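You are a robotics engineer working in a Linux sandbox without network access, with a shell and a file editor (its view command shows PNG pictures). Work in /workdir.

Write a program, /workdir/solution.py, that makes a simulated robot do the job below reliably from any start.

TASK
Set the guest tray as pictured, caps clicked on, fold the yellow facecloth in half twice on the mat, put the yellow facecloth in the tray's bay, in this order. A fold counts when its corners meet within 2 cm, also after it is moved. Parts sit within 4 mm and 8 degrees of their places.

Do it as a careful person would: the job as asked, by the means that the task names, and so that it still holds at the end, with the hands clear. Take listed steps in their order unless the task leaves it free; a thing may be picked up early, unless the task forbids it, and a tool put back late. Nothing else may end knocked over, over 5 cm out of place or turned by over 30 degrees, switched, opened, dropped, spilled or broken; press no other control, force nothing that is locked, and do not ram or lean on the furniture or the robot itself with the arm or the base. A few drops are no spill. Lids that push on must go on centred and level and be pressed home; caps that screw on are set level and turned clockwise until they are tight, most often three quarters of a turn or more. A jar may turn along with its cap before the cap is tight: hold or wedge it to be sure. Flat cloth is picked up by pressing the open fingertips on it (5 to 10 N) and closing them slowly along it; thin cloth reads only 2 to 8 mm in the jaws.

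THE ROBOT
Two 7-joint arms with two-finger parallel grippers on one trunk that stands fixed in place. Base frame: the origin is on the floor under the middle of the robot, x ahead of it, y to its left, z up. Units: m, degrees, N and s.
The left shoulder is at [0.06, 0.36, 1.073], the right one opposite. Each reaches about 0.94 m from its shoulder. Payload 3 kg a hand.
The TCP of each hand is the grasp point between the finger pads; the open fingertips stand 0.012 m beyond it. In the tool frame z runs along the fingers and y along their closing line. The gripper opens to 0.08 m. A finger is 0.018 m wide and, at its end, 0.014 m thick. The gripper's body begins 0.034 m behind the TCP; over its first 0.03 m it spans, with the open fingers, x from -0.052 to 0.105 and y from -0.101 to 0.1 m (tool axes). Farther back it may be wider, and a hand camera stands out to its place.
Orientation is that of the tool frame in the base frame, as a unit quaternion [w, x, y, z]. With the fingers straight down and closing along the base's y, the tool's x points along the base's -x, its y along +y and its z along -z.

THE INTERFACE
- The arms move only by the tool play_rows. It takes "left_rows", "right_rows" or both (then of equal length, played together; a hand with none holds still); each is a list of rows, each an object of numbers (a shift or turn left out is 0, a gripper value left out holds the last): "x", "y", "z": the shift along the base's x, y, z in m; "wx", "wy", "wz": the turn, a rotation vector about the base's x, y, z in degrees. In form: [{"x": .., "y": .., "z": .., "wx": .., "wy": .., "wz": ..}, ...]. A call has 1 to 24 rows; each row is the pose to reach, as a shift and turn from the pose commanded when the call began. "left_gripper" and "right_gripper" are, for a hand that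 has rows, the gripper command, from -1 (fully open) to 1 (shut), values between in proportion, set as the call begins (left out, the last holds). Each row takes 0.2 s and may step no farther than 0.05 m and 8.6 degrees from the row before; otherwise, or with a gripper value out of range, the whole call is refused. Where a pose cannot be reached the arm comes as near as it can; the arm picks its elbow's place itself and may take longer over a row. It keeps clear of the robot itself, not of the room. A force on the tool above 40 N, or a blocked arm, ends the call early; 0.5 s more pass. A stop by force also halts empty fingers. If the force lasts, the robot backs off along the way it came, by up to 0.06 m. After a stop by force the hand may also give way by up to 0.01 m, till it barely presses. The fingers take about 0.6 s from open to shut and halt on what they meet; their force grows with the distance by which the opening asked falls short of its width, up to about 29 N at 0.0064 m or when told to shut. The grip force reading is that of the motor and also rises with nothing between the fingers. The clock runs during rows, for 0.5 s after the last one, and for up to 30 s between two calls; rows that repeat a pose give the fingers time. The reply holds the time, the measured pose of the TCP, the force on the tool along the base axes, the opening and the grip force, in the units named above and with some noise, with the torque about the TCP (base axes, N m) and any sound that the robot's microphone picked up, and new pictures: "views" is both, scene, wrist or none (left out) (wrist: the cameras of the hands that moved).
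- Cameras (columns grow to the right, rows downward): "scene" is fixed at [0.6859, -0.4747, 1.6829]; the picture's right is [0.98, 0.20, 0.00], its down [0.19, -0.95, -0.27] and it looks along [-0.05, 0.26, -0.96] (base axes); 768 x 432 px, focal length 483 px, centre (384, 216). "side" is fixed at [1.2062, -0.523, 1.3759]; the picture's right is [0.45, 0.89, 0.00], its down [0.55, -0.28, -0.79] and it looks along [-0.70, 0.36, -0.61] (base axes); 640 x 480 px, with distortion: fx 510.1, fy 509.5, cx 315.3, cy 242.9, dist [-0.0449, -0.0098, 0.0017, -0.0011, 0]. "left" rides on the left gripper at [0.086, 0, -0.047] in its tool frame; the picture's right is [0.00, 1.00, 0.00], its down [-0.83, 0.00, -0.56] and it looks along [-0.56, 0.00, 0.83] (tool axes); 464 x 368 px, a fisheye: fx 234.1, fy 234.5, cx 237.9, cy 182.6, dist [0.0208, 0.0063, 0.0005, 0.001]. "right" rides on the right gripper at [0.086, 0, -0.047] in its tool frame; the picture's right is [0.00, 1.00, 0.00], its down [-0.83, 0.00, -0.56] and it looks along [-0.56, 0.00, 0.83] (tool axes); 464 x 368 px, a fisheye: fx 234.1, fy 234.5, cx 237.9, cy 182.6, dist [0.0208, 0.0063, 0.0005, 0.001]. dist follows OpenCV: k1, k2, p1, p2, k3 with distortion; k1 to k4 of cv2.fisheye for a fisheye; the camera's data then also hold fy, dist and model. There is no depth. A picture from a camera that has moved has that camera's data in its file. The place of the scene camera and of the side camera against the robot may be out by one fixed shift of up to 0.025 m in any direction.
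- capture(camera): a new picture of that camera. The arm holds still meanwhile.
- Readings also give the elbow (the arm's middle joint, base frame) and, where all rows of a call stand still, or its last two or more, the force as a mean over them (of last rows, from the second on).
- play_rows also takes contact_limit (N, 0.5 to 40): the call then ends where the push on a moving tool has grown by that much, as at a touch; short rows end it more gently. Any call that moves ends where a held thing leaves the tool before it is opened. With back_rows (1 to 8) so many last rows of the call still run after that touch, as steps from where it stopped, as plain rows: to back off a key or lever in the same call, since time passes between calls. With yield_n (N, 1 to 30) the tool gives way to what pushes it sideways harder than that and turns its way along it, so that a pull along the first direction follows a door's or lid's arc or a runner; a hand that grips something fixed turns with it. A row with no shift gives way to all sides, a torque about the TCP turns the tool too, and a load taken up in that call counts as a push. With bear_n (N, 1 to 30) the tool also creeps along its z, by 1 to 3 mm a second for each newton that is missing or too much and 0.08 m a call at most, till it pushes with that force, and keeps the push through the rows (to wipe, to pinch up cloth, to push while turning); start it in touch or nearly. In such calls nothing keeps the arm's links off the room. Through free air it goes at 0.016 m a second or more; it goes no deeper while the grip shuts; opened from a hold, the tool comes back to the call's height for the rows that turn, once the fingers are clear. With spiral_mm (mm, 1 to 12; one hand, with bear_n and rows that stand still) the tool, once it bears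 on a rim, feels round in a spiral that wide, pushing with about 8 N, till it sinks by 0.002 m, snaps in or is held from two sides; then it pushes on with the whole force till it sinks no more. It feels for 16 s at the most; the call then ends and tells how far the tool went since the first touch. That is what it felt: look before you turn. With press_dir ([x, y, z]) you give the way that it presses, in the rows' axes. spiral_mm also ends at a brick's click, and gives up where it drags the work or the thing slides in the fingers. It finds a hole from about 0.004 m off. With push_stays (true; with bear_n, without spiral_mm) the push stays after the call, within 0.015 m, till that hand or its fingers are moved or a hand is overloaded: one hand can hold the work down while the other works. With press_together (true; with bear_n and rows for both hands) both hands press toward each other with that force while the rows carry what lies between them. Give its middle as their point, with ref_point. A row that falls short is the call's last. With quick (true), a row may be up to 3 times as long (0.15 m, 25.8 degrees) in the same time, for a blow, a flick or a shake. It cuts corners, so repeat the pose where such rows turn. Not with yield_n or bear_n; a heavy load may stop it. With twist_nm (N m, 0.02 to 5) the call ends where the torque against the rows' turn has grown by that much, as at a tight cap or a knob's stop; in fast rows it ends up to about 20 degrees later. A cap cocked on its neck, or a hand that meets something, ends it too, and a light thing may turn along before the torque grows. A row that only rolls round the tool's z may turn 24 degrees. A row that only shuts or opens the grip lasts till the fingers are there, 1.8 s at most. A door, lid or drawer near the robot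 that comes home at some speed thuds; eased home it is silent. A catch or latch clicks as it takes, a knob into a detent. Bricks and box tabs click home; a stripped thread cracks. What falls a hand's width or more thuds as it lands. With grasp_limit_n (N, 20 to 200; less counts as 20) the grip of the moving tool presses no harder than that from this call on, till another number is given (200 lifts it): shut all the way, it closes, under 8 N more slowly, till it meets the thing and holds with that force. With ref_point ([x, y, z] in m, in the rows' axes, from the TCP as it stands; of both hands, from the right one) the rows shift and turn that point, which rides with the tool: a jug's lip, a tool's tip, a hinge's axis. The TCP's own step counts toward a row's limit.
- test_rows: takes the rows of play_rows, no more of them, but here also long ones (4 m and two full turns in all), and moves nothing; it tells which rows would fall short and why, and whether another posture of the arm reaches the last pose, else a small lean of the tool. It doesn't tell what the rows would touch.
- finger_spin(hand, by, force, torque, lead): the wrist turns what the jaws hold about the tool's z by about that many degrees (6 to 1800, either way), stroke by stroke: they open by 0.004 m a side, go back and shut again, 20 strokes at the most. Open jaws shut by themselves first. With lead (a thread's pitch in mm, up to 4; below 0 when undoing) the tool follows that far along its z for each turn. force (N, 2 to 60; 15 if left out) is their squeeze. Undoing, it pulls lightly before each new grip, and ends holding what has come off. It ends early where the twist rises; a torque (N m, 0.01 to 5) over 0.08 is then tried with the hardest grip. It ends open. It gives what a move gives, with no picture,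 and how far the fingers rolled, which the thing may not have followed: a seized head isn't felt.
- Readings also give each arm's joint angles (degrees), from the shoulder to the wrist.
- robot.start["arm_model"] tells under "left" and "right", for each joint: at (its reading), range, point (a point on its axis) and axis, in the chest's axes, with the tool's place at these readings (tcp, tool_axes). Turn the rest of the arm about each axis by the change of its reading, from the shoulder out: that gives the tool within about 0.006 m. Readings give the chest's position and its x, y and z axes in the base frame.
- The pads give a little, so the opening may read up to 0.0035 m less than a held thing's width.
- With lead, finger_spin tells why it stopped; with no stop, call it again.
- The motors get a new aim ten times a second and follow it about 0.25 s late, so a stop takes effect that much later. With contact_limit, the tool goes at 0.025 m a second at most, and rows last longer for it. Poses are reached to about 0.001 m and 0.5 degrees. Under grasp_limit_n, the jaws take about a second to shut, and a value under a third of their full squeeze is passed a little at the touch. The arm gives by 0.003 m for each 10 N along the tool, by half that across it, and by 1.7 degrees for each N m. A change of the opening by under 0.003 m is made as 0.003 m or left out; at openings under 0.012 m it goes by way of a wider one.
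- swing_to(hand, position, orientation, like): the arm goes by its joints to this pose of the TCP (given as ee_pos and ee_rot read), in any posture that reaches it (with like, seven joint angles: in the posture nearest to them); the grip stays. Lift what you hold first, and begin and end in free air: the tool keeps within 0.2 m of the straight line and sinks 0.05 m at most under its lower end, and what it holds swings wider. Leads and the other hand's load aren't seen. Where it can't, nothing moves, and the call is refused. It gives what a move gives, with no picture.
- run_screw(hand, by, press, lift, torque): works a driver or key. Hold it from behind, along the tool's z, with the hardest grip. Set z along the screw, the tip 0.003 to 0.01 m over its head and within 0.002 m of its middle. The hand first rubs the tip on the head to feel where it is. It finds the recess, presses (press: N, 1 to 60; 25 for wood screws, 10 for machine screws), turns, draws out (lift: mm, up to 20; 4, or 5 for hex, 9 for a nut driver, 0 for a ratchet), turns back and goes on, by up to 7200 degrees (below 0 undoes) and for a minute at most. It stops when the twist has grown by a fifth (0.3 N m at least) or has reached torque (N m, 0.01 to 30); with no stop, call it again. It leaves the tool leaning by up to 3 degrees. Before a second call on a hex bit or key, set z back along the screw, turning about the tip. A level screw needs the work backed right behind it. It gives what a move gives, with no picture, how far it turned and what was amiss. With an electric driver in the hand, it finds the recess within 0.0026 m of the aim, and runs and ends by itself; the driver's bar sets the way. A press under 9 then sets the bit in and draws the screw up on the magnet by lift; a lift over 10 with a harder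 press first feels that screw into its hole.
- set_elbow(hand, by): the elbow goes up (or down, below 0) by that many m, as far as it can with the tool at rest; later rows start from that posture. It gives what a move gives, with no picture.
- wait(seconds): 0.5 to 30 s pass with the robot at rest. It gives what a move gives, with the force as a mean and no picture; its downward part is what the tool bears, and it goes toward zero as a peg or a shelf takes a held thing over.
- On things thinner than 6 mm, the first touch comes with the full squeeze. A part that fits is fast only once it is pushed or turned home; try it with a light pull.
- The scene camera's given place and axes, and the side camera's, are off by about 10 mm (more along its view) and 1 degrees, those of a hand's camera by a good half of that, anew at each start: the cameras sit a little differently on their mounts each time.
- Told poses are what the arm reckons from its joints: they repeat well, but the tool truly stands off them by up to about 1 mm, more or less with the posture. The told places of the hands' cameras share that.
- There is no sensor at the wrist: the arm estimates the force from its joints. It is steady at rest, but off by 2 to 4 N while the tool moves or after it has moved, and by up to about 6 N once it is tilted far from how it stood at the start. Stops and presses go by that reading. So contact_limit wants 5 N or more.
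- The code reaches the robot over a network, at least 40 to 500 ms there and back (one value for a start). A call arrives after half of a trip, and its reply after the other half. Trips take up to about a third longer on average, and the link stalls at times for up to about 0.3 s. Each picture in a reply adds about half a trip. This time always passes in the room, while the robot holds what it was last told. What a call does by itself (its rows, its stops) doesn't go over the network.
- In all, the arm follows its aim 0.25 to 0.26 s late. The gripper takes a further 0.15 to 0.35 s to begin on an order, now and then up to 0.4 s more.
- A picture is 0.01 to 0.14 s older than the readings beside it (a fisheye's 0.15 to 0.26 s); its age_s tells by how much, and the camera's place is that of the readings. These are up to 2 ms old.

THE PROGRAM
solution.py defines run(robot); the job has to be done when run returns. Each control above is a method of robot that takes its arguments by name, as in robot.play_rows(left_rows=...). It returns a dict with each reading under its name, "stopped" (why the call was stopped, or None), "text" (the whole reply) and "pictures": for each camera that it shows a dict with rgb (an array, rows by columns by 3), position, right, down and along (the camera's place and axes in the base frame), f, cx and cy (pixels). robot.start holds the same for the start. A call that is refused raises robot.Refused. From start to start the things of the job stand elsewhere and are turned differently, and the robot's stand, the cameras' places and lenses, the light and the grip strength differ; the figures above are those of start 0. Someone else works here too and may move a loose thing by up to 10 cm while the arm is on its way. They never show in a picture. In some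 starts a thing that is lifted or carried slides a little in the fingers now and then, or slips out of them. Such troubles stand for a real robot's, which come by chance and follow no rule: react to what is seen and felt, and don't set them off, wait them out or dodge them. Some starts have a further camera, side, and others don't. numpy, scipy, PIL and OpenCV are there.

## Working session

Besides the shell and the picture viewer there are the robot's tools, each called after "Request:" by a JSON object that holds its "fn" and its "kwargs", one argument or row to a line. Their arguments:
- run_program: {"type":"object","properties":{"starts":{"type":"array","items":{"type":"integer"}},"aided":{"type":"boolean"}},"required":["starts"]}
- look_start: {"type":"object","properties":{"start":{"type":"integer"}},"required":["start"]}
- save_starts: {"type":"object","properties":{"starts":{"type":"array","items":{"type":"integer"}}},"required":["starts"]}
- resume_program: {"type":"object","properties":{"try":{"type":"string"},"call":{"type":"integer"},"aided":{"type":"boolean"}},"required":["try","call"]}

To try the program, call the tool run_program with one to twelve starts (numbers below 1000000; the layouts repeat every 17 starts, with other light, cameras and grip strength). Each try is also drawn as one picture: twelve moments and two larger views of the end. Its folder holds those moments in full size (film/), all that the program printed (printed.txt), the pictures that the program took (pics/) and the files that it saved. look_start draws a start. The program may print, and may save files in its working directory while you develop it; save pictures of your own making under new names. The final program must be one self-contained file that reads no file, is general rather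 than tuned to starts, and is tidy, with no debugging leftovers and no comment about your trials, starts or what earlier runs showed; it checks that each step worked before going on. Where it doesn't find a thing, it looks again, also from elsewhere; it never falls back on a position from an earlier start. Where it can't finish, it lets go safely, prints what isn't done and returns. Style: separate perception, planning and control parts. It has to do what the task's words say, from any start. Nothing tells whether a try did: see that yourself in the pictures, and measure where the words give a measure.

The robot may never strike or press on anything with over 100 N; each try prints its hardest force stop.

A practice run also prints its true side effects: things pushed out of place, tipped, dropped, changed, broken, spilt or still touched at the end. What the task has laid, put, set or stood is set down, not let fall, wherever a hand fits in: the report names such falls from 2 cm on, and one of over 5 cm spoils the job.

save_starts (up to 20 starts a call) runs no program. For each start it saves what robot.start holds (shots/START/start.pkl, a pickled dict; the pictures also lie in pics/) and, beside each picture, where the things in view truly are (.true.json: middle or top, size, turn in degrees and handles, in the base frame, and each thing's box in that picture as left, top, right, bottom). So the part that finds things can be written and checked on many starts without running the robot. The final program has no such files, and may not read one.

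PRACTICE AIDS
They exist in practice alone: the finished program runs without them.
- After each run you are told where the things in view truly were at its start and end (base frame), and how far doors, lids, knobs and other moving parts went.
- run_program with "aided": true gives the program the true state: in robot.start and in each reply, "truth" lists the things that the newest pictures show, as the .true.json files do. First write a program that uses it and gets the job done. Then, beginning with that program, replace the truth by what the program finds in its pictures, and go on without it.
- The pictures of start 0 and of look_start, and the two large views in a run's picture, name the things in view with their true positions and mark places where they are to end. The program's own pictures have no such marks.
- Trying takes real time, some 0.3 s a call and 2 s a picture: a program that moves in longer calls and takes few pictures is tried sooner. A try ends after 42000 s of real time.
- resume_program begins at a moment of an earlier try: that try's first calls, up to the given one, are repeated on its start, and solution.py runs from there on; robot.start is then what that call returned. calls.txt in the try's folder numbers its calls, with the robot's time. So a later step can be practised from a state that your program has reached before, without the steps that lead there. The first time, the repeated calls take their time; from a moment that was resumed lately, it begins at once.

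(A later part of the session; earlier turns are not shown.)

```bash
cd /workdir && cat src/e_plan.py
```

```text
# ======================================================================================
# Planning: reach, clearance and grasps
# ======================================================================================

FINGERTIP = 0.012
CAMERA_IN_HAND, CAMERA_ALONG = np.array([0.086, 0.0, -0.047]), np.array([-0.563, 0.0, 0.826])
WRIST_BEHIND, WRIST_ASIDE, WRIST_RADIUS = 0.207, 0.088, 0.07
CRAMPED_STRETCH, LEAST_STRETCH, EASY_STRETCH, FULL_STRETCH = 0.25, 0.38, 0.71, 0.7185
WRIST_TURN = (-100.0, 198.0)
HANDED = {"left": -1, "right": 1}
LANE_EDGE = -0.018
BOARD = np.array([[x, BOARD_FOOT + s * np.sin(np.radians(BOARD_LEAN)), s * np.cos(np.radians(BOARD_LEAN))]
                  for x in np.linspace(*BOARD_SPAN, 24) for s in np.linspace(0, BOARD_LENGTH, 33)])


def viewpoint(xy, height, yaw, pitch):
    """The hand pose whose camera looks at a spot on the table from that height."""
    axes = Frame.of_hand(pose((0, 0), 0, yaw, pitch)).axes
    along = axes @ CAMERA_ALONG
    position = np.array([*xy, 0]) + along * height / along[2] - axes @ CAMERA_IN_HAND
    return pose(position, position[2], yaw, pitch)


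@dataclass
class Arm:
    """Where an arm can take its hand."""
    shoulder: np.ndarray
    side: str = "right"

    def outward(self, point):
        return heading(point[:2] - self.shoulder[:2])

    def wrist(self, hand_pose):
        hand = Frame.of_hand(hand_pose)
        toward = hand.local(self.shoulder)[:2]
        return hand([*toward * WRIST_ASIDE / length(toward), -WRIST_BEHIND])

    def bulk(self, hand_pose):
        """Points round the hand's body and its wrist."""
        body = [resample(rectangle(0.08, 0.101, z, (0.028, 0)), 0.03) for z in (-0.034, -0.07, -0.11)]
        return np.vstack([Frame.of_hand(hand_pose)(np.vstack(body)), self.wrist(hand_pose) + circle(WRIST_RADIUS, 0, count=12)])

    def stretch(self, hand_pose):
        return length(self.wrist(hand_pose) - self.shoulder)

    def wound(self, hand_pose):
        """The same pose with its yaw in the wrist's range, or None if the wrist cannot turn there."""
        low, high = sorted(HANDED[self.side] * np.array(WRIST_TURN))
        turn = wrap(hand_pose[3] - self.outward(hand_pose), (low + high) / 2)
        if not low <= turn <= high:
            return None
        return np.array([*hand_pose[:3], self.outward(hand_pose) + turn, *hand_pose[4:]])

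    def looking_at(self, xy, height, turn, pitch):
        """A viewpoint with the hand turned by that much from outward, or less if that would cramp the arm."""
        for turn in np.linspace(turn, 0, 10):
            hand_pose = viewpoint(xy, height, self.outward(np.array(xy)) + turn, pitch)
            if self.stretch(hand_pose) > LEAST_STRETCH:
                break
        return self.within_reach(hand_pose)

    def eased(self, hand_pose):
        """The pose, leaning toward the shoulder or away from it if the arm would be cramped or stretched."""
        way = direction(self.outward(hand_pose) - hand_pose[3])
        lean = np.array([0, 0, 0, 0, *way]) * (-1 if self.stretch(hand_pose) < LEAST_STRETCH else 1)
        for degrees in range(0, 40, 2):
            if CRAMPED_STRETCH < self.stretch(hand_pose + degrees * lean) < EASY_STRETCH - 0.02:
                break
        return hand_pose + degrees * lean

    def within_reach(self, hand_pose):
        """The pose, drawn in toward the shoulder if the arm is too short for it."""
        inward = pose(-0.005 * direction(self.outward(hand_pose)), 0, 0)
        while self.stretch(hand_pose) > FULL_STRETCH:
            hand_pose = hand_pose + inward
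        return hand_pose


def hand_boxes(opening):
    """The hand as boxes (low corner, high corner) in the tool frame, with y folded over."""
    gap = opening / 2
    return np.array([[[-0.009, gap, -0.004], [0.009, gap + 0.014, FINGERTIP]],
                     [[-0.01, gap, -0.012], [0.01, gap + 0.02, -0.004]],
                     [[-0.01, gap, -0.034], [0.01, gap + 0.027, -0.012]],
                     [[-0.052, 0.0, -0.11], [0.105, 0.101, -0.034]],
                     [[-0.06, 0.0, -0.26], [0.06, 0.06, -0.11]]])


def clearance(arm, hand_pose, opening, points):
    """The gap between the hand or wrist and the nearest of the points; negative where they overlap."""
    if not len(points):
        return np.inf
    local = Frame.of_hand(hand_pose).local(points)
    local[:, 1] = np.abs(local[:, 1])
    boxes = hand_boxes(opening)[:, :, None]
    hand = np.maximum(boxes[:, 0] - local, local - boxes[:, 1]).max(axis=2).min()
    return min(hand, np.linalg.norm(points - arm.wrist(hand_pose), axis=1).min() - WRIST_RADIUS)


def lowest_points(hand_pose):
    """How far the fingertips and the hand's body reach below the TCP."""
    down = -Frame.of_hand(hand_pose).axes[2]
    boxes = hand_boxes(0.0) * down
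    return boxes.max(axis=1).sum(axis=1)[[0, 3]]


def fixtures(scene):
    return np.vstack([BOARD, scene.tray(np.vstack(TRAY_RIMS)), scene.clutter])


def obstacles(scene, without=()):
    parts = [frame(part.shape.skin) for part, frame in scene.frames().items() if part not in without]
    return np.vstack([fixtures(scene), *parts])


@dataclass(frozen=True)
class Grasp:
    """A way to hold a part: the hand's pose in the part's frame, and the jaws' opening and final width.

    A fitting grasp leaves the part free to go into its place in the tray.
    """
    pose: np.ndarray
    opening: float
    width: float
    fitting: bool
    cost: float = 0.0
    skew: float = 0.0

    def on(self, frame):
        return np.array([*frame(self.pose[:3]), frame.yaw + self.pose[3] + self.skew, *self.pose[4:]])

    def held(self):
        """The part's frame in the tool frame."""
        return Frame.of_hand(self.pose).inverse()


GRIP_HEIGHT = {BOTTLE: 0.055, CAP: 0.0165, POT: 0.036, LID: 0.017, DISH: 0.0245, REST: 0.0185, SOAP: 0.0185}


def upright_grasps(shape):
    """Grasps from straight above, as (spot, height, yaw, width, margins of the opening, fitting)."""
    height = GRIP_HEIGHT[shape]
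    if shape.is_round:
        return [((0, 0), height, yaw, 2 * shape.radius, (0.022, 0.012), True) for yaw in range(0, 360, 15)]
    long, short = shape.half
    grasps = []
    for turn in (0, 180):
        grasps.append(((0, 0), height, 90 + turn, 2 * long, (0.016, 0.009), True))
        grasps.append(((0, 0), 0.0155, 90 + turn, 2 * long, (0.016, 0.009), False))
        for x in (0.0, 0.012 - long, long - 0.012):
            grasps.append(((x, 0), 0.0155, turn, 2 * short, (0.022, 0.009), False))
            if shape.hollow:
                grasps += [((0.75 * x, side * (short - 0.0015)), 0.018, turn, 0.003, (0.01,), False) for side in (-1, 1)]
    return grasps


def grasps_of(shape):
    """All grasps of a shape: also leaning ones, which reach farther, and skewed ones, which turn it as they shut."""
    grasps = []
    for spot, height, yaw, width, margins, fitting in upright_grasps(shape):
        for pitch in (0, -15, -25, -35, -45, 15):
            leaning = pose(spot, height, yaw, pitch)
            leaning[2] = max(height, lowest_points(leaning)[0] + 0.0015)
            if leaning[2] < lowest_points(leaning)[1] + 0.004:
                continue
            cost = abs(pitch) / 15 + 40 * length(spot)
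            grasps += [Grasp(leaning, min(width + margin, 0.08), width, fitting and not pitch, cost + 0.7 * k)
                       for k, margin in enumerate(margins)]
            if shape is REST and pitch < 0:
                grasps += [Grasp(leaning, min(width + 0.03, 0.08), width, False, cost + 3, skew) for skew in (-18, 18)]
    return grasps


GRASPS = {shape: grasps_of(shape) for shape in GRIP_HEIGHT}


@dataclass
class Move:
    """Take a part with a grasp and put it at a frame: into its place, or aside."""
    part: Part
    grasp: Grasp
    goal: Frame
    final: bool


class Planner:
    """Chooses grasps, places to put things and routes for one arm."""

    def __init__(self, scene, arm):
        self.scene, self.arm = scene, arm

    def strain(self, hand_pose, opening, points, least=0.0015):
        """The cost of a hand pose: higher when it is tight or stretched, infinite when it will not do."""
        hand_pose = self.arm.wound(hand_pose)
        if hand_pose is None or not CRAMPED_STRETCH - 0.02 < (stretch := self.arm.stretch(hand_pose)) < FULL_STRETCH:
            return np.inf
        gap = clearance(self.arm, hand_pose, opening, points)
        if gap < least:
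            return np.inf
        turn = abs(hand_pose[3] - self.arm.outward(hand_pose) - 45)
        return 200 * max(0.009 - gap, 0) + 400 * max(stretch - EASY_STRETCH, 0) + turn / 150

    def _best_goal(self, part, grasp, goals, points, least):
        costs = [self.strain(Grasp(grasp.pose, 0, 0, False).on(goal), grasp.width + 0.007, points, least) for goal in goals]
        return min(costs), goals[int(np.argmin(costs))]

    def _picks(self, part, grasps, points):
        """The grasps that can be made where the part stands, the easiest first."""
        costs = [(grasp.cost + self.strain(grasp.on(self.scene.loose[part]), grasp.opening, points), k)
                 for k, grasp in enumerate(grasps)]
        return [(cost, grasps[k]) for cost, k in sorted(costs) if np.isfinite(cost)]

    def into_place(self, part):
        """Moves that take the part straight to its place, the easiest first."""
        points = obstacles(self.scene, [part])
        around_place = obstacles(self.scene, [part, part.base, part.base and part.base.base])
        place = self.scene.place_of(part)
        goals = [place @ Frame.level(0, 0, 0, yaw) for yaw in (range(0, 360, 15) if part.shape.is_round else (0, 180))]
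        moves = []
        for cost, grasp in self._picks(part, [grasp for grasp in GRASPS[part.shape] if grasp.fitting], points)[:6]:
            extra, goal = self._best_goal(part, grasp, goals, around_place, -0.001)
            if np.isfinite(extra):
                moves.append((cost + extra, Move(part, grasp, goal, True)))
        return [move for _, move in sorted(moves, key=lambda entry: entry[0])]

    def free_spots(self, part, keep_out=lambda xy: False):
        """Spots on the table with room all round, the nearest to the part first."""
        points = np.vstack([obstacles(self.scene, [part])[len(BOARD):], self.scene.cloth])[::3, :2]
        spots = [xy for xy in Chart((0.2, TABLE_FRONT + 0.07), (0.5, 0.1), 0.02).xy.reshape(-1, 2)
                 if not self.scene.over_tray(xy, 0.03) and not keep_out(xy)
                 and self.arm.stretch(pose(xy, 0.02, 0)) < EASY_STRETCH - 0.04]
        room = [np.linalg.norm(points - xy, axis=1).min() - part.shape.radius for xy in spots]
        costs = [length(xy - self.scene.loose[part].xy) + 6 * max(0.055 - gap, 0) for xy, gap in zip(spots, room)]
        return [spots[k] for k in np.argsort(costs) if room[k] > 0.012]

    def aside(self, part, keep_out=lambda xy: False):
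        """Moves that put the part on a free spot in easy reach."""
        points = obstacles(self.scene, [part])
        spots = self.free_spots(part, keep_out)[:40:2]
        moves = []
        for _, grasp in self._picks(part, GRASPS[part.shape], points)[:4]:
            yaw = self.scene.loose[part].yaw
            yaws = [yaw + turn for turn in (0, -30, 30)] if part.shape.is_round else [wrap(0, yaw, 180), wrap(90, yaw, 180)]
            for xy in spots:
                cost, goal = self._best_goal(part, grasp, [Frame.level(*xy, 0, yaw) for yaw in yaws], points, 0.006)
                if np.isfinite(cost):
                    moves.append(Move(part, grasp, goal, False))
                    break
        return moves

    def unblock(self, part):
        """Moves that put aside another part which is in the way of taking this one."""
        others = {other: frame(other.shape.skin) for other, frame in self.scene.loose.items() if other is not part}
        choices = []
        for cost, grasp in self._picks(part, GRASPS[part.shape], obstacles(self.scene, self.scene.loose))[:40]:
            hand_pose = grasp.on(self.scene.loose[part])
            blockers = [other for other, skin in others.items() if clearance(self.arm, hand_pose, grasp.opening, skin) < 0.002]
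            choices.append((cost + 4 * len(blockers), blockers))
        near = self.scene.loose[part].xy
        for _, blockers in sorted(choices, key=lambda choice: choice[0]):
            for other in blockers:
                if moves := self.aside(other, lambda xy: length(xy - near) < 0.16 or abs(xy[1] - near[1]) < 0.09):
                    return moves
        return []

    def route(self, start, goal, opening, load=None):
        """A way up, across and down, no higher than the hand and its load (part, frame in the tool) need."""
        part, held = load or (None, None)
        points = np.vstack([obstacles(self.scene, [part]), self.scene.cloth])
        for height in np.arange(max(start[2], goal[2]), 0.5, 0.008):
            first, last = at_height(start, height), at_height(goal, height)
            way = [self.arm.within_reach(step) for step in line(first, last, steps_between(first, last))]
            closely = [step for a, b in zip([first] + way, way) for step in line(a, b, 3)]
            if all(self._passes(step, opening, points, part, held) for step in closely):
                break
        return [first] * bool(height > start[2]) + way + [goal] * bool(height > goal[2])

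    def _passes(self, hand_pose, opening, points, part, held):
        if part is not None:
            skin = Frame.of_hand(hand_pose)(held(part.shape.skin))
            middle = skin[:, :2].mean(0)
            near = np.linalg.norm(points[:, :2] - middle, axis=1) < np.linalg.norm(skin[:, :2] - middle, axis=1).max() + 0.008
            if near.any() and points[near, 2].max() > skin[:, 2].min() - 0.004:
                return False
        return clearance(self.arm, hand_pose, opening, points) > 0.004

    def parking(self, cloth):
        """Where to take a heap with that footprint, and where to leave it clear of the tray's lane."""
        middle = cloth.mean(0)
        yaw = wrap(heading(np.linalg.svd(cloth - middle, full_matrices=False)[2][0]), 0, 180)
        local = Frame.level(*middle, 0, yaw).local(np.column_stack([cloth, 0 * cloth[:, 0]]))
        waist = np.array([0, np.median(local[np.abs(local[:, 0]) < 0.02, 1]), 0])
        parts = np.array([frame.xy for frame in self.scene.loose.values()] + [[1.0, 0.0]])

        def cost(goal):
            xy = goal(local - waist)[:, :2]
            crowding = max(0.05 - np.linalg.norm(xy[:, None] - parts, axis=2).min(), 0)
            return (3 * max(xy[:, 1].max() - LANE_EDGE + 0.02, 0) + 3 * crowding + max(TABLE_FRONT - xy[:, 1].min(), 0)
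                    + max(TABLE_END - xy[:, 0].min(), 0) + 0.1 * length(goal.xy - [-0.02, -0.1]))

        goals = [Frame.level(x, y, 0, turn) for x in np.arange(-0.08, 0.01, 0.01) for y in np.arange(-0.14, -0.07, 0.01)
                 for turn in range(-20, 21, 5)]
        return Frame.level(*middle, 0, yaw) @ Frame.level(*waist, 0), min(goals, key=cost)
```

```bash
cd /workdir && cat src/f_rig.py src/g_worker.py
```

```text
# ======================================================================================
# Control: the arms
# ======================================================================================

FULL_OPENING = 0.08
ROWS_PER_CALL = 20


class Rig:
    """Both arms and the cameras, addressed in the bench frame."""

    def __init__(self, robot):
        self.robot = robot
        self.reading = robot.start
        self.bench = Frame.level(0, 0, 0, 0)
        self.mounts, self.greys = {}, {}
        self._aims = {}

    def shoulder(self, side):
        chest = Frame(np.array(self.reading["chest position"]), np.array(self.reading["chest axes"]).T)
        return self.bench.local(chest(self.robot.start["arm_model"][side]["point"][0]))

    def frame(self, side):
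        w, x, y, z = self.reading[side + "_ee_rot"]
        axes = Rotation.from_quat([x, y, z, w]).as_matrix()
        return self.bench.inverse() @ Frame(np.array(self.reading[side + "_ee_pos"]), axes)

    def pose(self, side):
        """The measured pose, its yaw unwound as far as the wrist is."""
        frame = self.frame(side)
        outward = heading(frame.origin - self.shoulder(side))
        return frame.hand_pose(outward - HANDED[side] * self.reading[side + "_joint angles"][6])

    def width(self, side):
        return self.reading[side + "_gripper_width"]

    def force(self, side):
        return np.array(self.reading[side + "_force"]) @ self.bench.axes

    def look(self, camera):
        picture = self.robot.capture(camera=camera)["pictures"][camera]
        return View(picture, self.bench, self.mounts.get(camera), self.greys.get(camera))

    def _aim(self, side):
        """The frame that the hand was last told to take, in the bench frame."""
        return self.bench.inverse() @ self._aims[side] if side in self._aims else self.frame(side)

    def _rows(self, side, poses):
        rows, first = [], self._aim(side)
        for goal in map(Frame.of_hand, poses):
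            turn = Rotation.from_matrix(goal.axes @ first.axes.T).as_rotvec(degrees=True)
            values = [*self.bench.axes @ (goal.origin - first.origin), *self.bench.axes @ turn]
            rows.append(dict(zip(("x", "y", "z", "wx", "wy", "wz"), map(float, values))))
        return rows

    def _call(self, paths, **arguments):
        """One call of rows; a hand that ends far from its aim is reckoned from where it stands."""
        self.reading = self.robot.play_rows(**{side + "_rows": self._rows(side, path) for side, path in paths.items()}, **arguments)
        stopped = self.reading["stopped"] or ("out of reach" if "out of reach" in self.reading["text"] else None)
        for side, path in paths.items():
            aim = Frame.of_hand(path[-1])
            miss = aim.inverse() @ self.frame(side)
            MISS(side, self.frame(side).origin - aim.origin, np.degrees(Rotation.from_matrix(miss.axes).as_rotvec()))
            self._aims[side] = self.bench @ aim
            if stopped or length(miss.origin) > 0.0025 or Rotation.from_matrix(miss.axes).magnitude() > 0.025:
                del self._aims[side]
        return stopped

    def can(self, routes):
        """Whether the hands named can go through these poses together."""
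        rows = {side + "_rows": self._rows(side, line(self.pose(side), route[0], 4) + route[1:]) for side, route in routes.items()}
        try:
            return "fall short" not in self.robot.test_rows(**rows)["text"]
        except self.robot.Refused as refusal:
            NOTE("refused", refusal)
            return False

    def play(self, paths, openings=None, **options):
        """Run a list of poses for each hand named, one pose a row. Returns why it stopped, or None."""
        count = len(next(iter(paths.values())))
        size = int(np.ceil(count / np.ceil(count / ROWS_PER_CALL)))
        grips = {side + "_gripper": float(np.clip(1 - 2 * opening / FULL_OPENING, -1, 1)) for side, opening in (openings or {}).items()}
        for first in range(0, count, size):
            if stopped := self._call({side: path[first:first + size] for side, path in paths.items()}, **grips, **options):
                return stopped
        return None

    def move_both(self, routes, openings=None, step=0.04, hold=0, **options):
        """Take each hand named along straight legs through its poses, all in step."""
        now = {side: self.pose(side) for side in routes}
        paths = {side: [] for side in routes}
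        for leg in zip(*routes.values()):
            count = max(steps_between(now[side], goal, step) for side, goal in zip(routes, leg))
            for side, goal in zip(routes, leg):
                paths[side] += line(now[side], goal, count)
                now[side] = goal
        return self.play({side: path + [path[-1]] * hold for side, path in paths.items()}, openings, **options)

    def move(self, side, *route, opening=None, **options):
        return self.move_both({side: route}, None if opening is None else {side: opening}, **options)

    def stay(self, sides, rows, opening=None, **options):
        """Hold the pose for some rows, to work the fingers or to press."""
        openings = None if opening is None else {side: opening for side in sides}
        return self.play({side: [self._aim(side).hand_pose(0)] * rows for side in sides}, openings, **options)

    def grip(self, sides, opening=0.0, **options):
        """Work the fingers and wait until they have come to rest."""
        self.stay(sides, 5, opening, **options)
        for _ in range(3):
            before = [self.width(side) for side in sides]
            if all(abs(width - opening) < 0.002 and opening for width in before):
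                break
            self.stay(sides, 1, **options)
            if np.allclose([self.width(side) for side in sides], before, atol=0.0005):
                break

    def heard(self, sound):
        return any(sound in entry for entry in self.reading["text"].splitlines() if entry.startswith("heard"))

    def is_twisted(self, side):
        """Whether the arm has drifted out of its natural, elbow-up posture."""
        joints = self.reading[side + "_joint angles"]
        return abs(joints[2]) > 55 or abs(joints[4]) > 120

    def untwist(self, side):
        """Rise into free air and swing back to the natural posture."""
        now = self.pose(side)
        self.move(side, at_height(now, max(now[2], 0.2)))
        outward = heading(now[:2] - self.shoulder(side)[:2])
        yaw = wrap(now[3], outward + HANDED[side] * 50)
        goal = self.bench @ Frame.of_hand(pose(self.shoulder(side)[:2] + 0.55 * direction(outward), 0.25, yaw))
        x, y, z, w = Rotation.from_matrix(goal.axes).as_quat()
        like = [HANDED[side] * wrap(outward + self.bench.yaw), 10, 0, 120, 0, 50, HANDED[side] * (outward - yaw)]
        try:
            self.reading = self.robot.swing_to(hand=side, position=goal.origin.tolist(), orientation=[w, x, y, z], like=like)
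            self._aims.pop(side, None)
        except self.robot.Refused as refusal:
            NOTE("refused", refusal)


# ======================================================================================
# Control: getting about the bench
# ======================================================================================

HAND = "right"
LEFT_REST = np.array([0.32, 0.4, 1.1])


def find_mat(rig):
    """Set the rig's bench frame roughly, from the cameras that overlook the table."""
    cameras = ["scene"]
    for retreat in (0.0, 0.1, 0.1):
        if retreat:
            rig.move_both({side: [rig.pose(side) + [-retreat / 2, outward * retreat, retreat, 0, 0, 0]]
                           for side, outward in (("left", 1), ("right", -1))})
            cameras = list(rig.robot.start["pictures"])
        if bench := find_bench([rig.look(camera) for camera in cameras]):
            rig.bench = bench
            return
    raise Trouble("the mat and the tray were not found")


def left_rest(rig):
    rest = rig.bench.local(LEFT_REST)
    return pose(rest, rest[2], heading(rest - rig.shoulder("left")))


def rest_left_arm(rig):
    now = rig.pose("left")
    rig.move("left", at_height(now, max(now[2], OVER_BOARD)), left_rest(rig))
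    if rig.is_twisted("left"):
        rig.untwist("left")
        rig.move("left", left_rest(rig))


def calibrate_hand_camera(rig):
    """Look at the mat from all sides, to learn its exact place and how the camera sits on the hand."""
    rig.move(HAND, at_height(rig.pose(HAND), max(rig.pose(HAND)[2], 0.24)))
    views = []
    for _ in range(3):
        arm, corner = Arm(rig.shoulder(HAND)), MAT_HALF * [1, -1]
        for hand_pose in [arm.looking_at((0, 0), 0.27, -60, -30),
                          *(pose(corner, 0.125, arm.outward(corner) + turn) for turn in (-40, 50, 140)),
                          arm.looking_at((0.06, 0), 0.25, 170, -25), arm.looking_at((0, 0), 0.28, 50, -25)]:
            height = max(hand_pose[2], rig.pose(HAND)[2])
            rig.move(HAND, at_height(rig.pose(HAND), height), at_height(hand_pose, height), hand_pose, opening=FULL_OPENING, hold=1)
            views.append(rig.look(HAND))
        rig.greys[HAND] = np.median([view.grey for view in views], axis=0)
        for view in views:
            view.grey = rig.greys[HAND]
        rig.bench, rig.mounts[HAND], share = calibrate(views, rig.bench, (45, 30, 20, 12, 6, 3, 2, 2), rig.mounts.get(HAND))
        NOTE("calibrated", share)
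        if share > 0.45:
            return
    raise Trouble("the mat's edge was not seen clearly enough to measure by")


class Worker:
    """The right arm at the bench: it travels over what stands there, and looks."""

    def __init__(self, rig):
        self.rig, self.scene = rig, Scene()
        self.arm = Arm(rig.shoulder(HAND))
        self.planner = Planner(self.scene, self.arm)

    @property
    def pose(self):
        return self.rig.pose(HAND)

    def go(self, goal, opening=None, load=None):
        """Travel to a pose in free air. Returns why it stopped, or None."""
        if load is None and self.rig.is_twisted(HAND):
            self.rig.untwist(HAND)
        wound = self.arm.wound(goal)
        goal = goal if wound is None else wound
        route = self.planner.route(self.pose, goal, max(opening or 0, self.rig.width(HAND)), load)
        return self.rig.move(HAND, *route, opening=opening, hold=1)

    def rise(self, by):
        return self.rig.move(HAND, raised(self.pose, by), step=0.025, hold=1)

    def lower(self, target, limit=8):
        """Go straight down to a pose, or until something is touched. Returns the height left."""
        target = np.array([*target[:3], wrap(target[3], self.pose[3]), *target[4:]])
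        if length((target - self.pose)[:2]) > 0.002 or np.abs(target - self.pose)[3:].max() > 1.5:
            self.rig.move(HAND, at_height(target, self.pose[2]), step=0.02)
        self.rig.move(HAND, target, step=0.02, contact_limit=limit)
        return self.pose[2] - target[2]

    def look(self):
        return self.rig.look(HAND)

    def look_down(self, xy, height, turn=170, pitch=-34):
        """A picture of a spot, with the hand turned by that much from the way the arm reaches."""
        hand_pose = self.arm.looking_at(xy, height, turn, pitch)
        if self.scene.tray is None:
            self.rig.move(HAND, hand_pose, hold=1)
        else:
            self.go(hand_pose, FULL_OPENING)
        return self.look()

    def survey(self, turn=170, y=-0.1):
        """Look over the whole bench for the tray and the parts."""
        views = [self.look_down((x, y), 0.27, turn, -34 if turn > 90 else -15) for x in (0.08, 0.2, 0.33, 0.46)]
        expected = self.scene.tray.xy if self.scene.tray else TRAY_BESIDE_MAT
        if any(self.scene.see_tray(view) for view in sorted(views, key=lambda view: abs(view.frame.xy[0] - expected[0] - 0.085))):
            self.scene.survey(views)
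            return True
        return False

    def find(self, parts):
        """Survey the bench until the tray and these parts are seen, from other sides if need be."""
        for turn, y in ((170, -0.1), (10, -0.06), (110, -0.02)):
            if self.survey(turn, y) and all(part in self.scene.loose for part in parts):
                return True
        return False

    def find_tray(self):
        for turn, height in ((60, 0.26), (150, 0.3), (-20, 0.3)):
            middle = self.scene.tray([np.mean(TRAY_ENDS), -0.04, 0])[:2]
            if self.scene.see_tray(self.look_down(middle, height, wrap(turn - self.arm.outward(middle), 50), -20)):
                return
        raise Trouble("the tray was not found")

    def find_cloth(self):
        for xy, height, turn in (((0, -0.03), 0.34, 60), ((0.08, -0.03), 0.4, 0), ((0.25, -0.05), 0.36, 150)):
            if self.scene.see_cloth(self.look_down(xy, height, turn, -28)):
                return
        raise Trouble("the cloth was not found")
```

```bash
cd /workdir && cat src/h_tray.py dev.py build.py exp/tray1.py exp/cloth1.py
```

```text
# ======================================================================================
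# The job: setting the tray
# ======================================================================================

TRAY_ON_MAT = Frame.level(-0.068, 0.078, MAT_TOP, 0)
HOVER = 0.08
ENTRY = {BOTTLE: 0.018, CAP: 0.012, POT: 0.0105, LID: 0.007, DISH: 0.0055, REST: 0.015, SOAP: 0.004}
SEATED = {BOTTLE: 0.006, CAP: 0.007, POT: 0.004, LID: 0.0035, DISH: 0.002, REST: 0.0105, SOAP: 0.003}
HOME_PRESS = 28


class TraySetter:
    """Slides the tray onto the mat, where all its places are in reach, fills it and slides it back."""

    def __init__(self, worker):
        self.worker, self.rig, self.scene, self.planner = worker, worker.rig, worker.scene, worker.planner
        self.home = None

    def fetch_tray(self):
        if not self.worker.find(KIT) and self.scene.tray is None:
            raise Trouble("the tray was not found")
        self.park_cloth()
        self.worker.find_tray()
        self.home = self.scene.tray
        self.slide_tray(TRAY_ON_MAT, 0.012)

    def return_tray(self):
        if self.home is not None:
            self.worker.find_tray()
            self.slide_tray(self.home, 0.008)

    def park_cloth(self):
        """Move the heap of cloth to the front of the mat, out of the tray's way."""
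        for attempt in range(5):
            self.worker.find_cloth()
            cloth = self.scene.cloth[:, :2]
            in_lane = cloth[cloth[:, 1] > LANE_EDGE]
            NOTE("cloth", len(cloth), len(in_lane), cloth.min(0), cloth.max(0))
            if len(in_lane) < 3:
                return
            if attempt == 0 or len(in_lane) > len(cloth) / 4:
                self.shift_cloth(*self.planner.parking(cloth))
            else:
                tip = in_lane[np.argmax(in_lane[:, 1])]
                spot = cloth[np.linalg.norm(cloth - tip, axis=1) < 0.045].mean(0)
                self.shift_cloth(Frame.level(*spot, 0, 0), Frame.level(spot[0], spot[1] + LANE_EDGE - tip[1] - 0.04, 0, 0))
        raise Trouble("the cloth could not be cleared out of the tray's way")

    def shift_cloth(self, start, goal):
        self.worker.go(pose(start.xy, 0.09, start.yaw), FULL_OPENING)
        self.worker.lower(pose(start.xy, 0.018, start.yaw), 14)
        self.rig.grip([HAND], 0.006)
        yaw = self.worker.pose[3] + wrap(goal.yaw - start.yaw)
        self.rig.move(HAND, at_height(self.worker.pose, 0.06), pose(goal.xy, 0.06, yaw), step=0.025)
        self.worker.lower(pose(goal.xy, 0.024, yaw))
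        self.rig.grip([HAND], 0.07)
        self.worker.rise(0.08)

    def slide_tray(self, goal, tolerance):
        """Draw the tray by its near wall, lifted over the mat's edge, while its far end slides."""
        for _ in range(5):
            error = goal.inverse() @ self.scene.tray
            NOTE("tray error", error.xy, error.yaw)
            if length(error.xy) < tolerance and abs(error.yaw) < 300 * tolerance:
                return
            start, end = (pose(frame([TRAY_ENDS[0], 0, 0]), frame.origin[2] + 0.0205, frame.yaw + 90) for frame in (self.scene.tray, goal))
            self.worker.go(raised(start, 0.04), 0.03)
            if self.worker.lower(start, 10) < 0.003:
                self.rig.grip([HAND])
                if self.rig.width(HAND) > 0.002:
                    lift = [0, 0, 0.016, 0, 0, 2.7]
                    self.rig.move(HAND, start + lift, step=0.008) or self.rig.move(HAND, end + lift, step=0.02, contact_limit=20)
                    self.rig.move(HAND, pose(self.worker.pose, end[2], self.worker.pose[3]), step=0.006, contact_limit=14)
                    self.scene.expect_tray(self.worker.pose[:2] - TRAY_ENDS[0] * direction(goal.yaw), goal.yaw)
                self.rig.grip([HAND], 0.03)
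            self.worker.rise(0.06)
            self.worker.find_tray()
        raise Trouble("the tray could not be slid")

    def set_part(self, part):
        """Bring one part to its place, by way of a free spot if it cannot be held fit for that where it stands."""
        for _ in range(12):
            if part not in self.scene.loose and not self.worker.find([part]):
                raise Trouble(f"the {part.name} was not found")
            moves = self.planner.into_place(part) or self.planner.aside(part) or self.planner.unblock(part)
            if not moves:
                raise Trouble(f"the {part.name} cannot be reached")
            move = moves[0]
            NOTE("move", move.part.name, move.final, move.grasp.pose, move.grasp.opening, move.goal.xy)
            if (held := self.take(move)) is None:
                continue
            if not move.final:
                self.set_aside(move, held)
            elif self.insert(move, held):
                return
        raise Trouble(f"the {part.name} would not go into its place")

    def take(self, move):
        """Have a close look at a part and grip it. Returns its frame in the tool, or None."""
        part, grasp = move.part, move.grasp
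        expected = self.scene.loose[part]
        self.worker.go(raised(grasp.on(expected), HOVER), grasp.opening)
        if not self.scene.see_part(self.worker.look(), part):
            del self.scene.loose[part]
            return None
        CHECK("seen", part, self.scene.loose[part])
        change = expected.inverse() @ self.scene.loose[part]
        if length(change.xy) > 0.008 or (not part.shape.is_round and abs(change.yaw) > 6):
            return None
        target = grasp.on(expected @ Frame.level(*change.origin, 0 if part.shape.is_round else change.yaw))
        if self.worker.lower(target, 10) < 0.002:
            self.rig.grip([HAND])
            if -0.0045 < self.rig.width(HAND) - grasp.width < 0.003 and self.rig.width(HAND) > 0.0008:
                off = self.rig.frame(HAND).local(target[:3]) * [1, 0, 1]
                return Frame(off, np.eye(3)) @ grasp.held()
            self.rig.grip([HAND], grasp.opening)
        self.worker.rise(HOVER)
        return None

    def hand_for(self, frame, held):
        return (frame @ held.inverse()).hand_pose(self.worker.pose[3])

    def carry(self, move, held, height):
        """Bring the part over its goal. Tells whether it is still in the hand."""
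        width = self.rig.width(HAND)
        stopped = self.worker.rise(0.012) or self.worker.go(raised(self.hand_for(move.goal, held), height), load=(move.part, held))
        del self.scene.loose[move.part]
        return not stopped and abs(self.rig.width(HAND) - width) < 0.003 and self.rig.width(HAND) > 0.0008

    def let_go(self, move):
        self.rig.grip([HAND], min(move.grasp.width + 0.007, FULL_OPENING))
        self.worker.rise(HOVER)

    def set_aside(self, move, held):
        if self.carry(move, held, 0.015):
            self.worker.lower(raised(self.hand_for(move.goal, held), -0.002), 7)
            self.scene.loose[move.part] = move.goal
        self.let_go(move)

    def insert(self, move, held):
        """Put a held part into its place and let go. Tells whether it is seen to sit there."""
        part = move.part
        turn = self.scene.place_of(part).inverse() @ move.goal
        if not self.carry(move, held, ENTRY[part.shape] + 0.025):
            self.let_go(move)
            return False
        for _ in range(3):
            view = self.worker.look()
            NOTE("tray seen", self.scene.see_tray(view, search=False))
            CHECK("tray", None, self.scene.tray)
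            if part.shape in (CAP, LID):
                NOTE("base seen", self.scene.see_placed(view, part.base, 0.005))
                CHECK("base", part.base, self.scene.frames()[part.base])
            frame, share = fit_part(view, part, self.rig.frame(HAND) @ held, IN_JAWS)
            CHECK("held", part, self.rig.frame(HAND) @ held)
            CHECK("refit %.2f %s" % (share, np.round(((self.rig.frame(HAND) @ held).inverse() @ frame).origin * 1000, 1)), part, frame)
            target = self.hand_for(self.scene.place_of(part) @ turn, held)
            if self.seat(part, target):
                break
            self.rig.move(HAND, raised(target, ENTRY[part.shape] + 0.025), step=0.02, hold=1)
        self.let_go(move)
        view = self.worker.look()
        self.scene.see_tray(view, search=False)
        there = self.scene.see_placed(view, part, 0.0045)
        NOTE("placed", part.name, there)
        CHECK("placed", part, self.scene.frames().get(part, self.scene.place_of(part)))
        self.scene.placed.setdefault(part, self.scene.tray.inverse() @ self.scene.place_of(part))
        return True

    def seat(self, part, target):
        """Lower a held part into its holder, feeling for the way in if it meets the rim. Tells whether it went in."""
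        self.rig.move(HAND, raised(target, ENTRY[part.shape] + 0.005), step=0.02, hold=1)
        gap = self.worker.lower(raised(target, -0.002), 7) - 0.002
        NOTE("gap", gap)
        if gap > SEATED[part.shape]:
            self.rig.stay([HAND], 3, bear_n=9, spiral_mm=5)
            gap = self.worker.pose[2] - target[2]
            NOTE("gap after spiral", gap)
        if gap > SEATED[part.shape]:
            return False
        if part.shape in (CAP, LID):
            self.rig.stay([HAND], 10, bear_n=HOME_PRESS)
            NOTE("gap after press", self.worker.pose[2] - target[2])
        return True
"development hooks: logging wrapper round the robot"
import pickle,numpy as np,time,os
def log(*a):
    with open('log.txt','a') as f: print(*a,file=f)
class Rec:
    def __init__(s,robot):
        s._r=robot; s.start=robot.start; s.Refused=robot.Refused; s.n=0; s.truth={}; s.caps=[]; s.tag=''; s.last=robot.start; s._note(robot.start)
    def _note(s,r):
        t=r.get('truth')
        if t:
            caps=[x for x in t if x['name']=='bottle cap']
            if caps: s.caps=caps
            for x in t: s.truth[x['name']]=x
    def __getattr__(s,name):
        f=getattr(s._r,name)
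        def call(**k):
            r=f(**k); s.n+=1; s._note(r)
            opt={a:b for a,b in k.items() if not a.endswith('_rows')}
            if name=='test_rows': log(' #%d test'%s.n,r['text'][:150].replace('\n',' '))
            elif name=='capture':
                log(' #%d capture'%s.n,k['camera'],s.tag)
                os.makedirs('d',exist_ok=True)
                pickle.dump(dict(picture=r['pictures'][k['camera']],camera=k['camera'],truth=r.get('truth'),tag=s.tag,bench=G.get('rig') and (G['rig'].bench.origin,G['rig'].bench.axes),mounts=G.get('rig') and {a:(m.origin,m.axes) for a,m in G['rig'].mounts.items()},greys=G.get('rig') and dict(G['rig'].greys),reading={a:b for a,b in s.last.items() if a not in('pictures','text','truth')}),open('d/%03d.pkl'%s.n,'wb'))
            else:
                s.last=r
                sides=[h for h in('left','right') if h+'_rows' in k or k.get('hand')==h] or ['right']
                extra=[l for l in r['text'].split('\n') if not l.startswith(('left_','right_','clock','chest','right joints','left joints'))]
                log(' #%d %s t=%.1f'%(s.n,name if name!='play_rows' else 'n=%d'%len(k[sides[0]+'_rows']),r['clock']),{a:(round(b,3) if isinstance(b,float) else b) for a,b in opt.items()} or '',*['%s %s F%s w%.1f g%.0f'%(h[0],r[h+'_ee_pos'],r[h+'_force'],1000*r[h+'_gripper_width'],r[h+'_finger_force']) for h in sides],'STOP '+str(r['stopped']) if r['stopped'] else '',' | '.join(extra)[:300])
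                if G.get('trace') and 'yellow facecloth' in s.truth:
                    C=G['rig'].bench.local(s.truth['yellow facecloth']['own_corners'])[G['trace']]*1000; log('    = corners',C[0].round().astype(int).tolist(),(C[1:]-C[0]).round().astype(int).tolist())
            return r
        return call

G={}
def HOOK(R,rig): G['R']=R; G['rig']=rig
def fmt(a):
    if isinstance(a,np.ndarray): return np.array2string(a,precision=4,suppress_small=True,max_line_width=300)
    if isinstance(a,(float,np.floating)): return '%.4f'%a
    return str(a)
def NOTE(*a):
    log('>',*map(fmt,a))
    if 'R' in G: G['R'].tag=' '.join(map(fmt,a[:2]))
TN={'teal bottle':'shampoo bottle','pink bottle':'lotion bottle','cream bottle':'shower gel bottle','orange bottle':'bath oil bottle','soap':'guest soap'}
def CHECK(what,part,frame):
    R=G['R']; b=G['rig'].bench
    if not R.truth: log('>',what,part.name if part else '',fmt(frame.origin)); return
    if part is None:
        t=R.truth["tray's bay"]; e=frame([0,0,.008])-b.local(t['top'])
    else:
        c=frame([0,0,part.shape.height/2])
        t=min(R.caps,key=lambda x:np.linalg.norm(b.local(x['centre'])-c)) if part.name.endswith('cap') else R.truth[TN.get(part.name,part.name)]
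        e=c-b.local(t['centre'])
    log('> CHECK',what,part.name if part else '','err mm',np.round(e*1000,1),'yaw %.1f'%((frame.yaw+b.yaw-t['yaw']+90)%180-90),'tilt est %.1f true'%np.degrees(np.arccos(min(1,frame.axes[2,2]))),t.get('tilt'))

def MISS(side,d,r): log('    miss',side[0],np.round(d*1000,1),np.round(r,1))
def CLOTH(what,sight=None):
    R=G['R']; b=G['rig'].bench; t=R.truth.get('yellow facecloth')
    s='> CLOTH '+what+(' area %.2f'%(sight.area/.0625) if sight else '')
    if t: s+=' true %s open %s'%(np.round(b.local(t['own_corners'])*1000).astype(int).tolist(),t['lies_open'])
    log(s)
import sys,glob
# build.py [exp file]  -> solution.py ; lib.py (no experiment) is always written too
src=''.join(open(f).read() for f in sorted(glob.glob('/workdir/src/*.py')))
open('/workdir/lib.py','w').write(src)
if len(sys.argv)>1: src+="\n\nimport sys; sys.path.insert(0,'/workdir')\nfrom dev import *\n"+open(sys.argv[1]).read()
open('/workdir/solution.py','w').write(src)
def run(robot):
    R=Rec(robot); rig=Rig(R); HOOK(R,rig)
    find_mat(rig); rest_left_arm(rig); calibrate_hand_camera(rig)
    w=Worker(rig); t=TraySetter(w)
    try:
        t.fetch_tray()
        for p in KIT: t.set_part(p)
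    except Trouble as e: log('TROUBLE',e); print(e)
    try: t.return_tray()
    except Trouble as e: log("TROUBLE",e); print(e)
def run(robot):
    R=Rec(robot); rig=Rig(R); HOOK(R,rig)
    find_mat(rig); rest_left_arm(rig); calibrate_hand_camera(rig)
    w=Worker(rig); t=TraySetter(w); f=Folder(w)
    try:
        w.scene.expect_tray(TRAY_BESIDE_MAT,0)
        t.park_cloth()
        f.fold_and_stow()
    except Trouble as e: log('TROUBLE',e); print(e)
```

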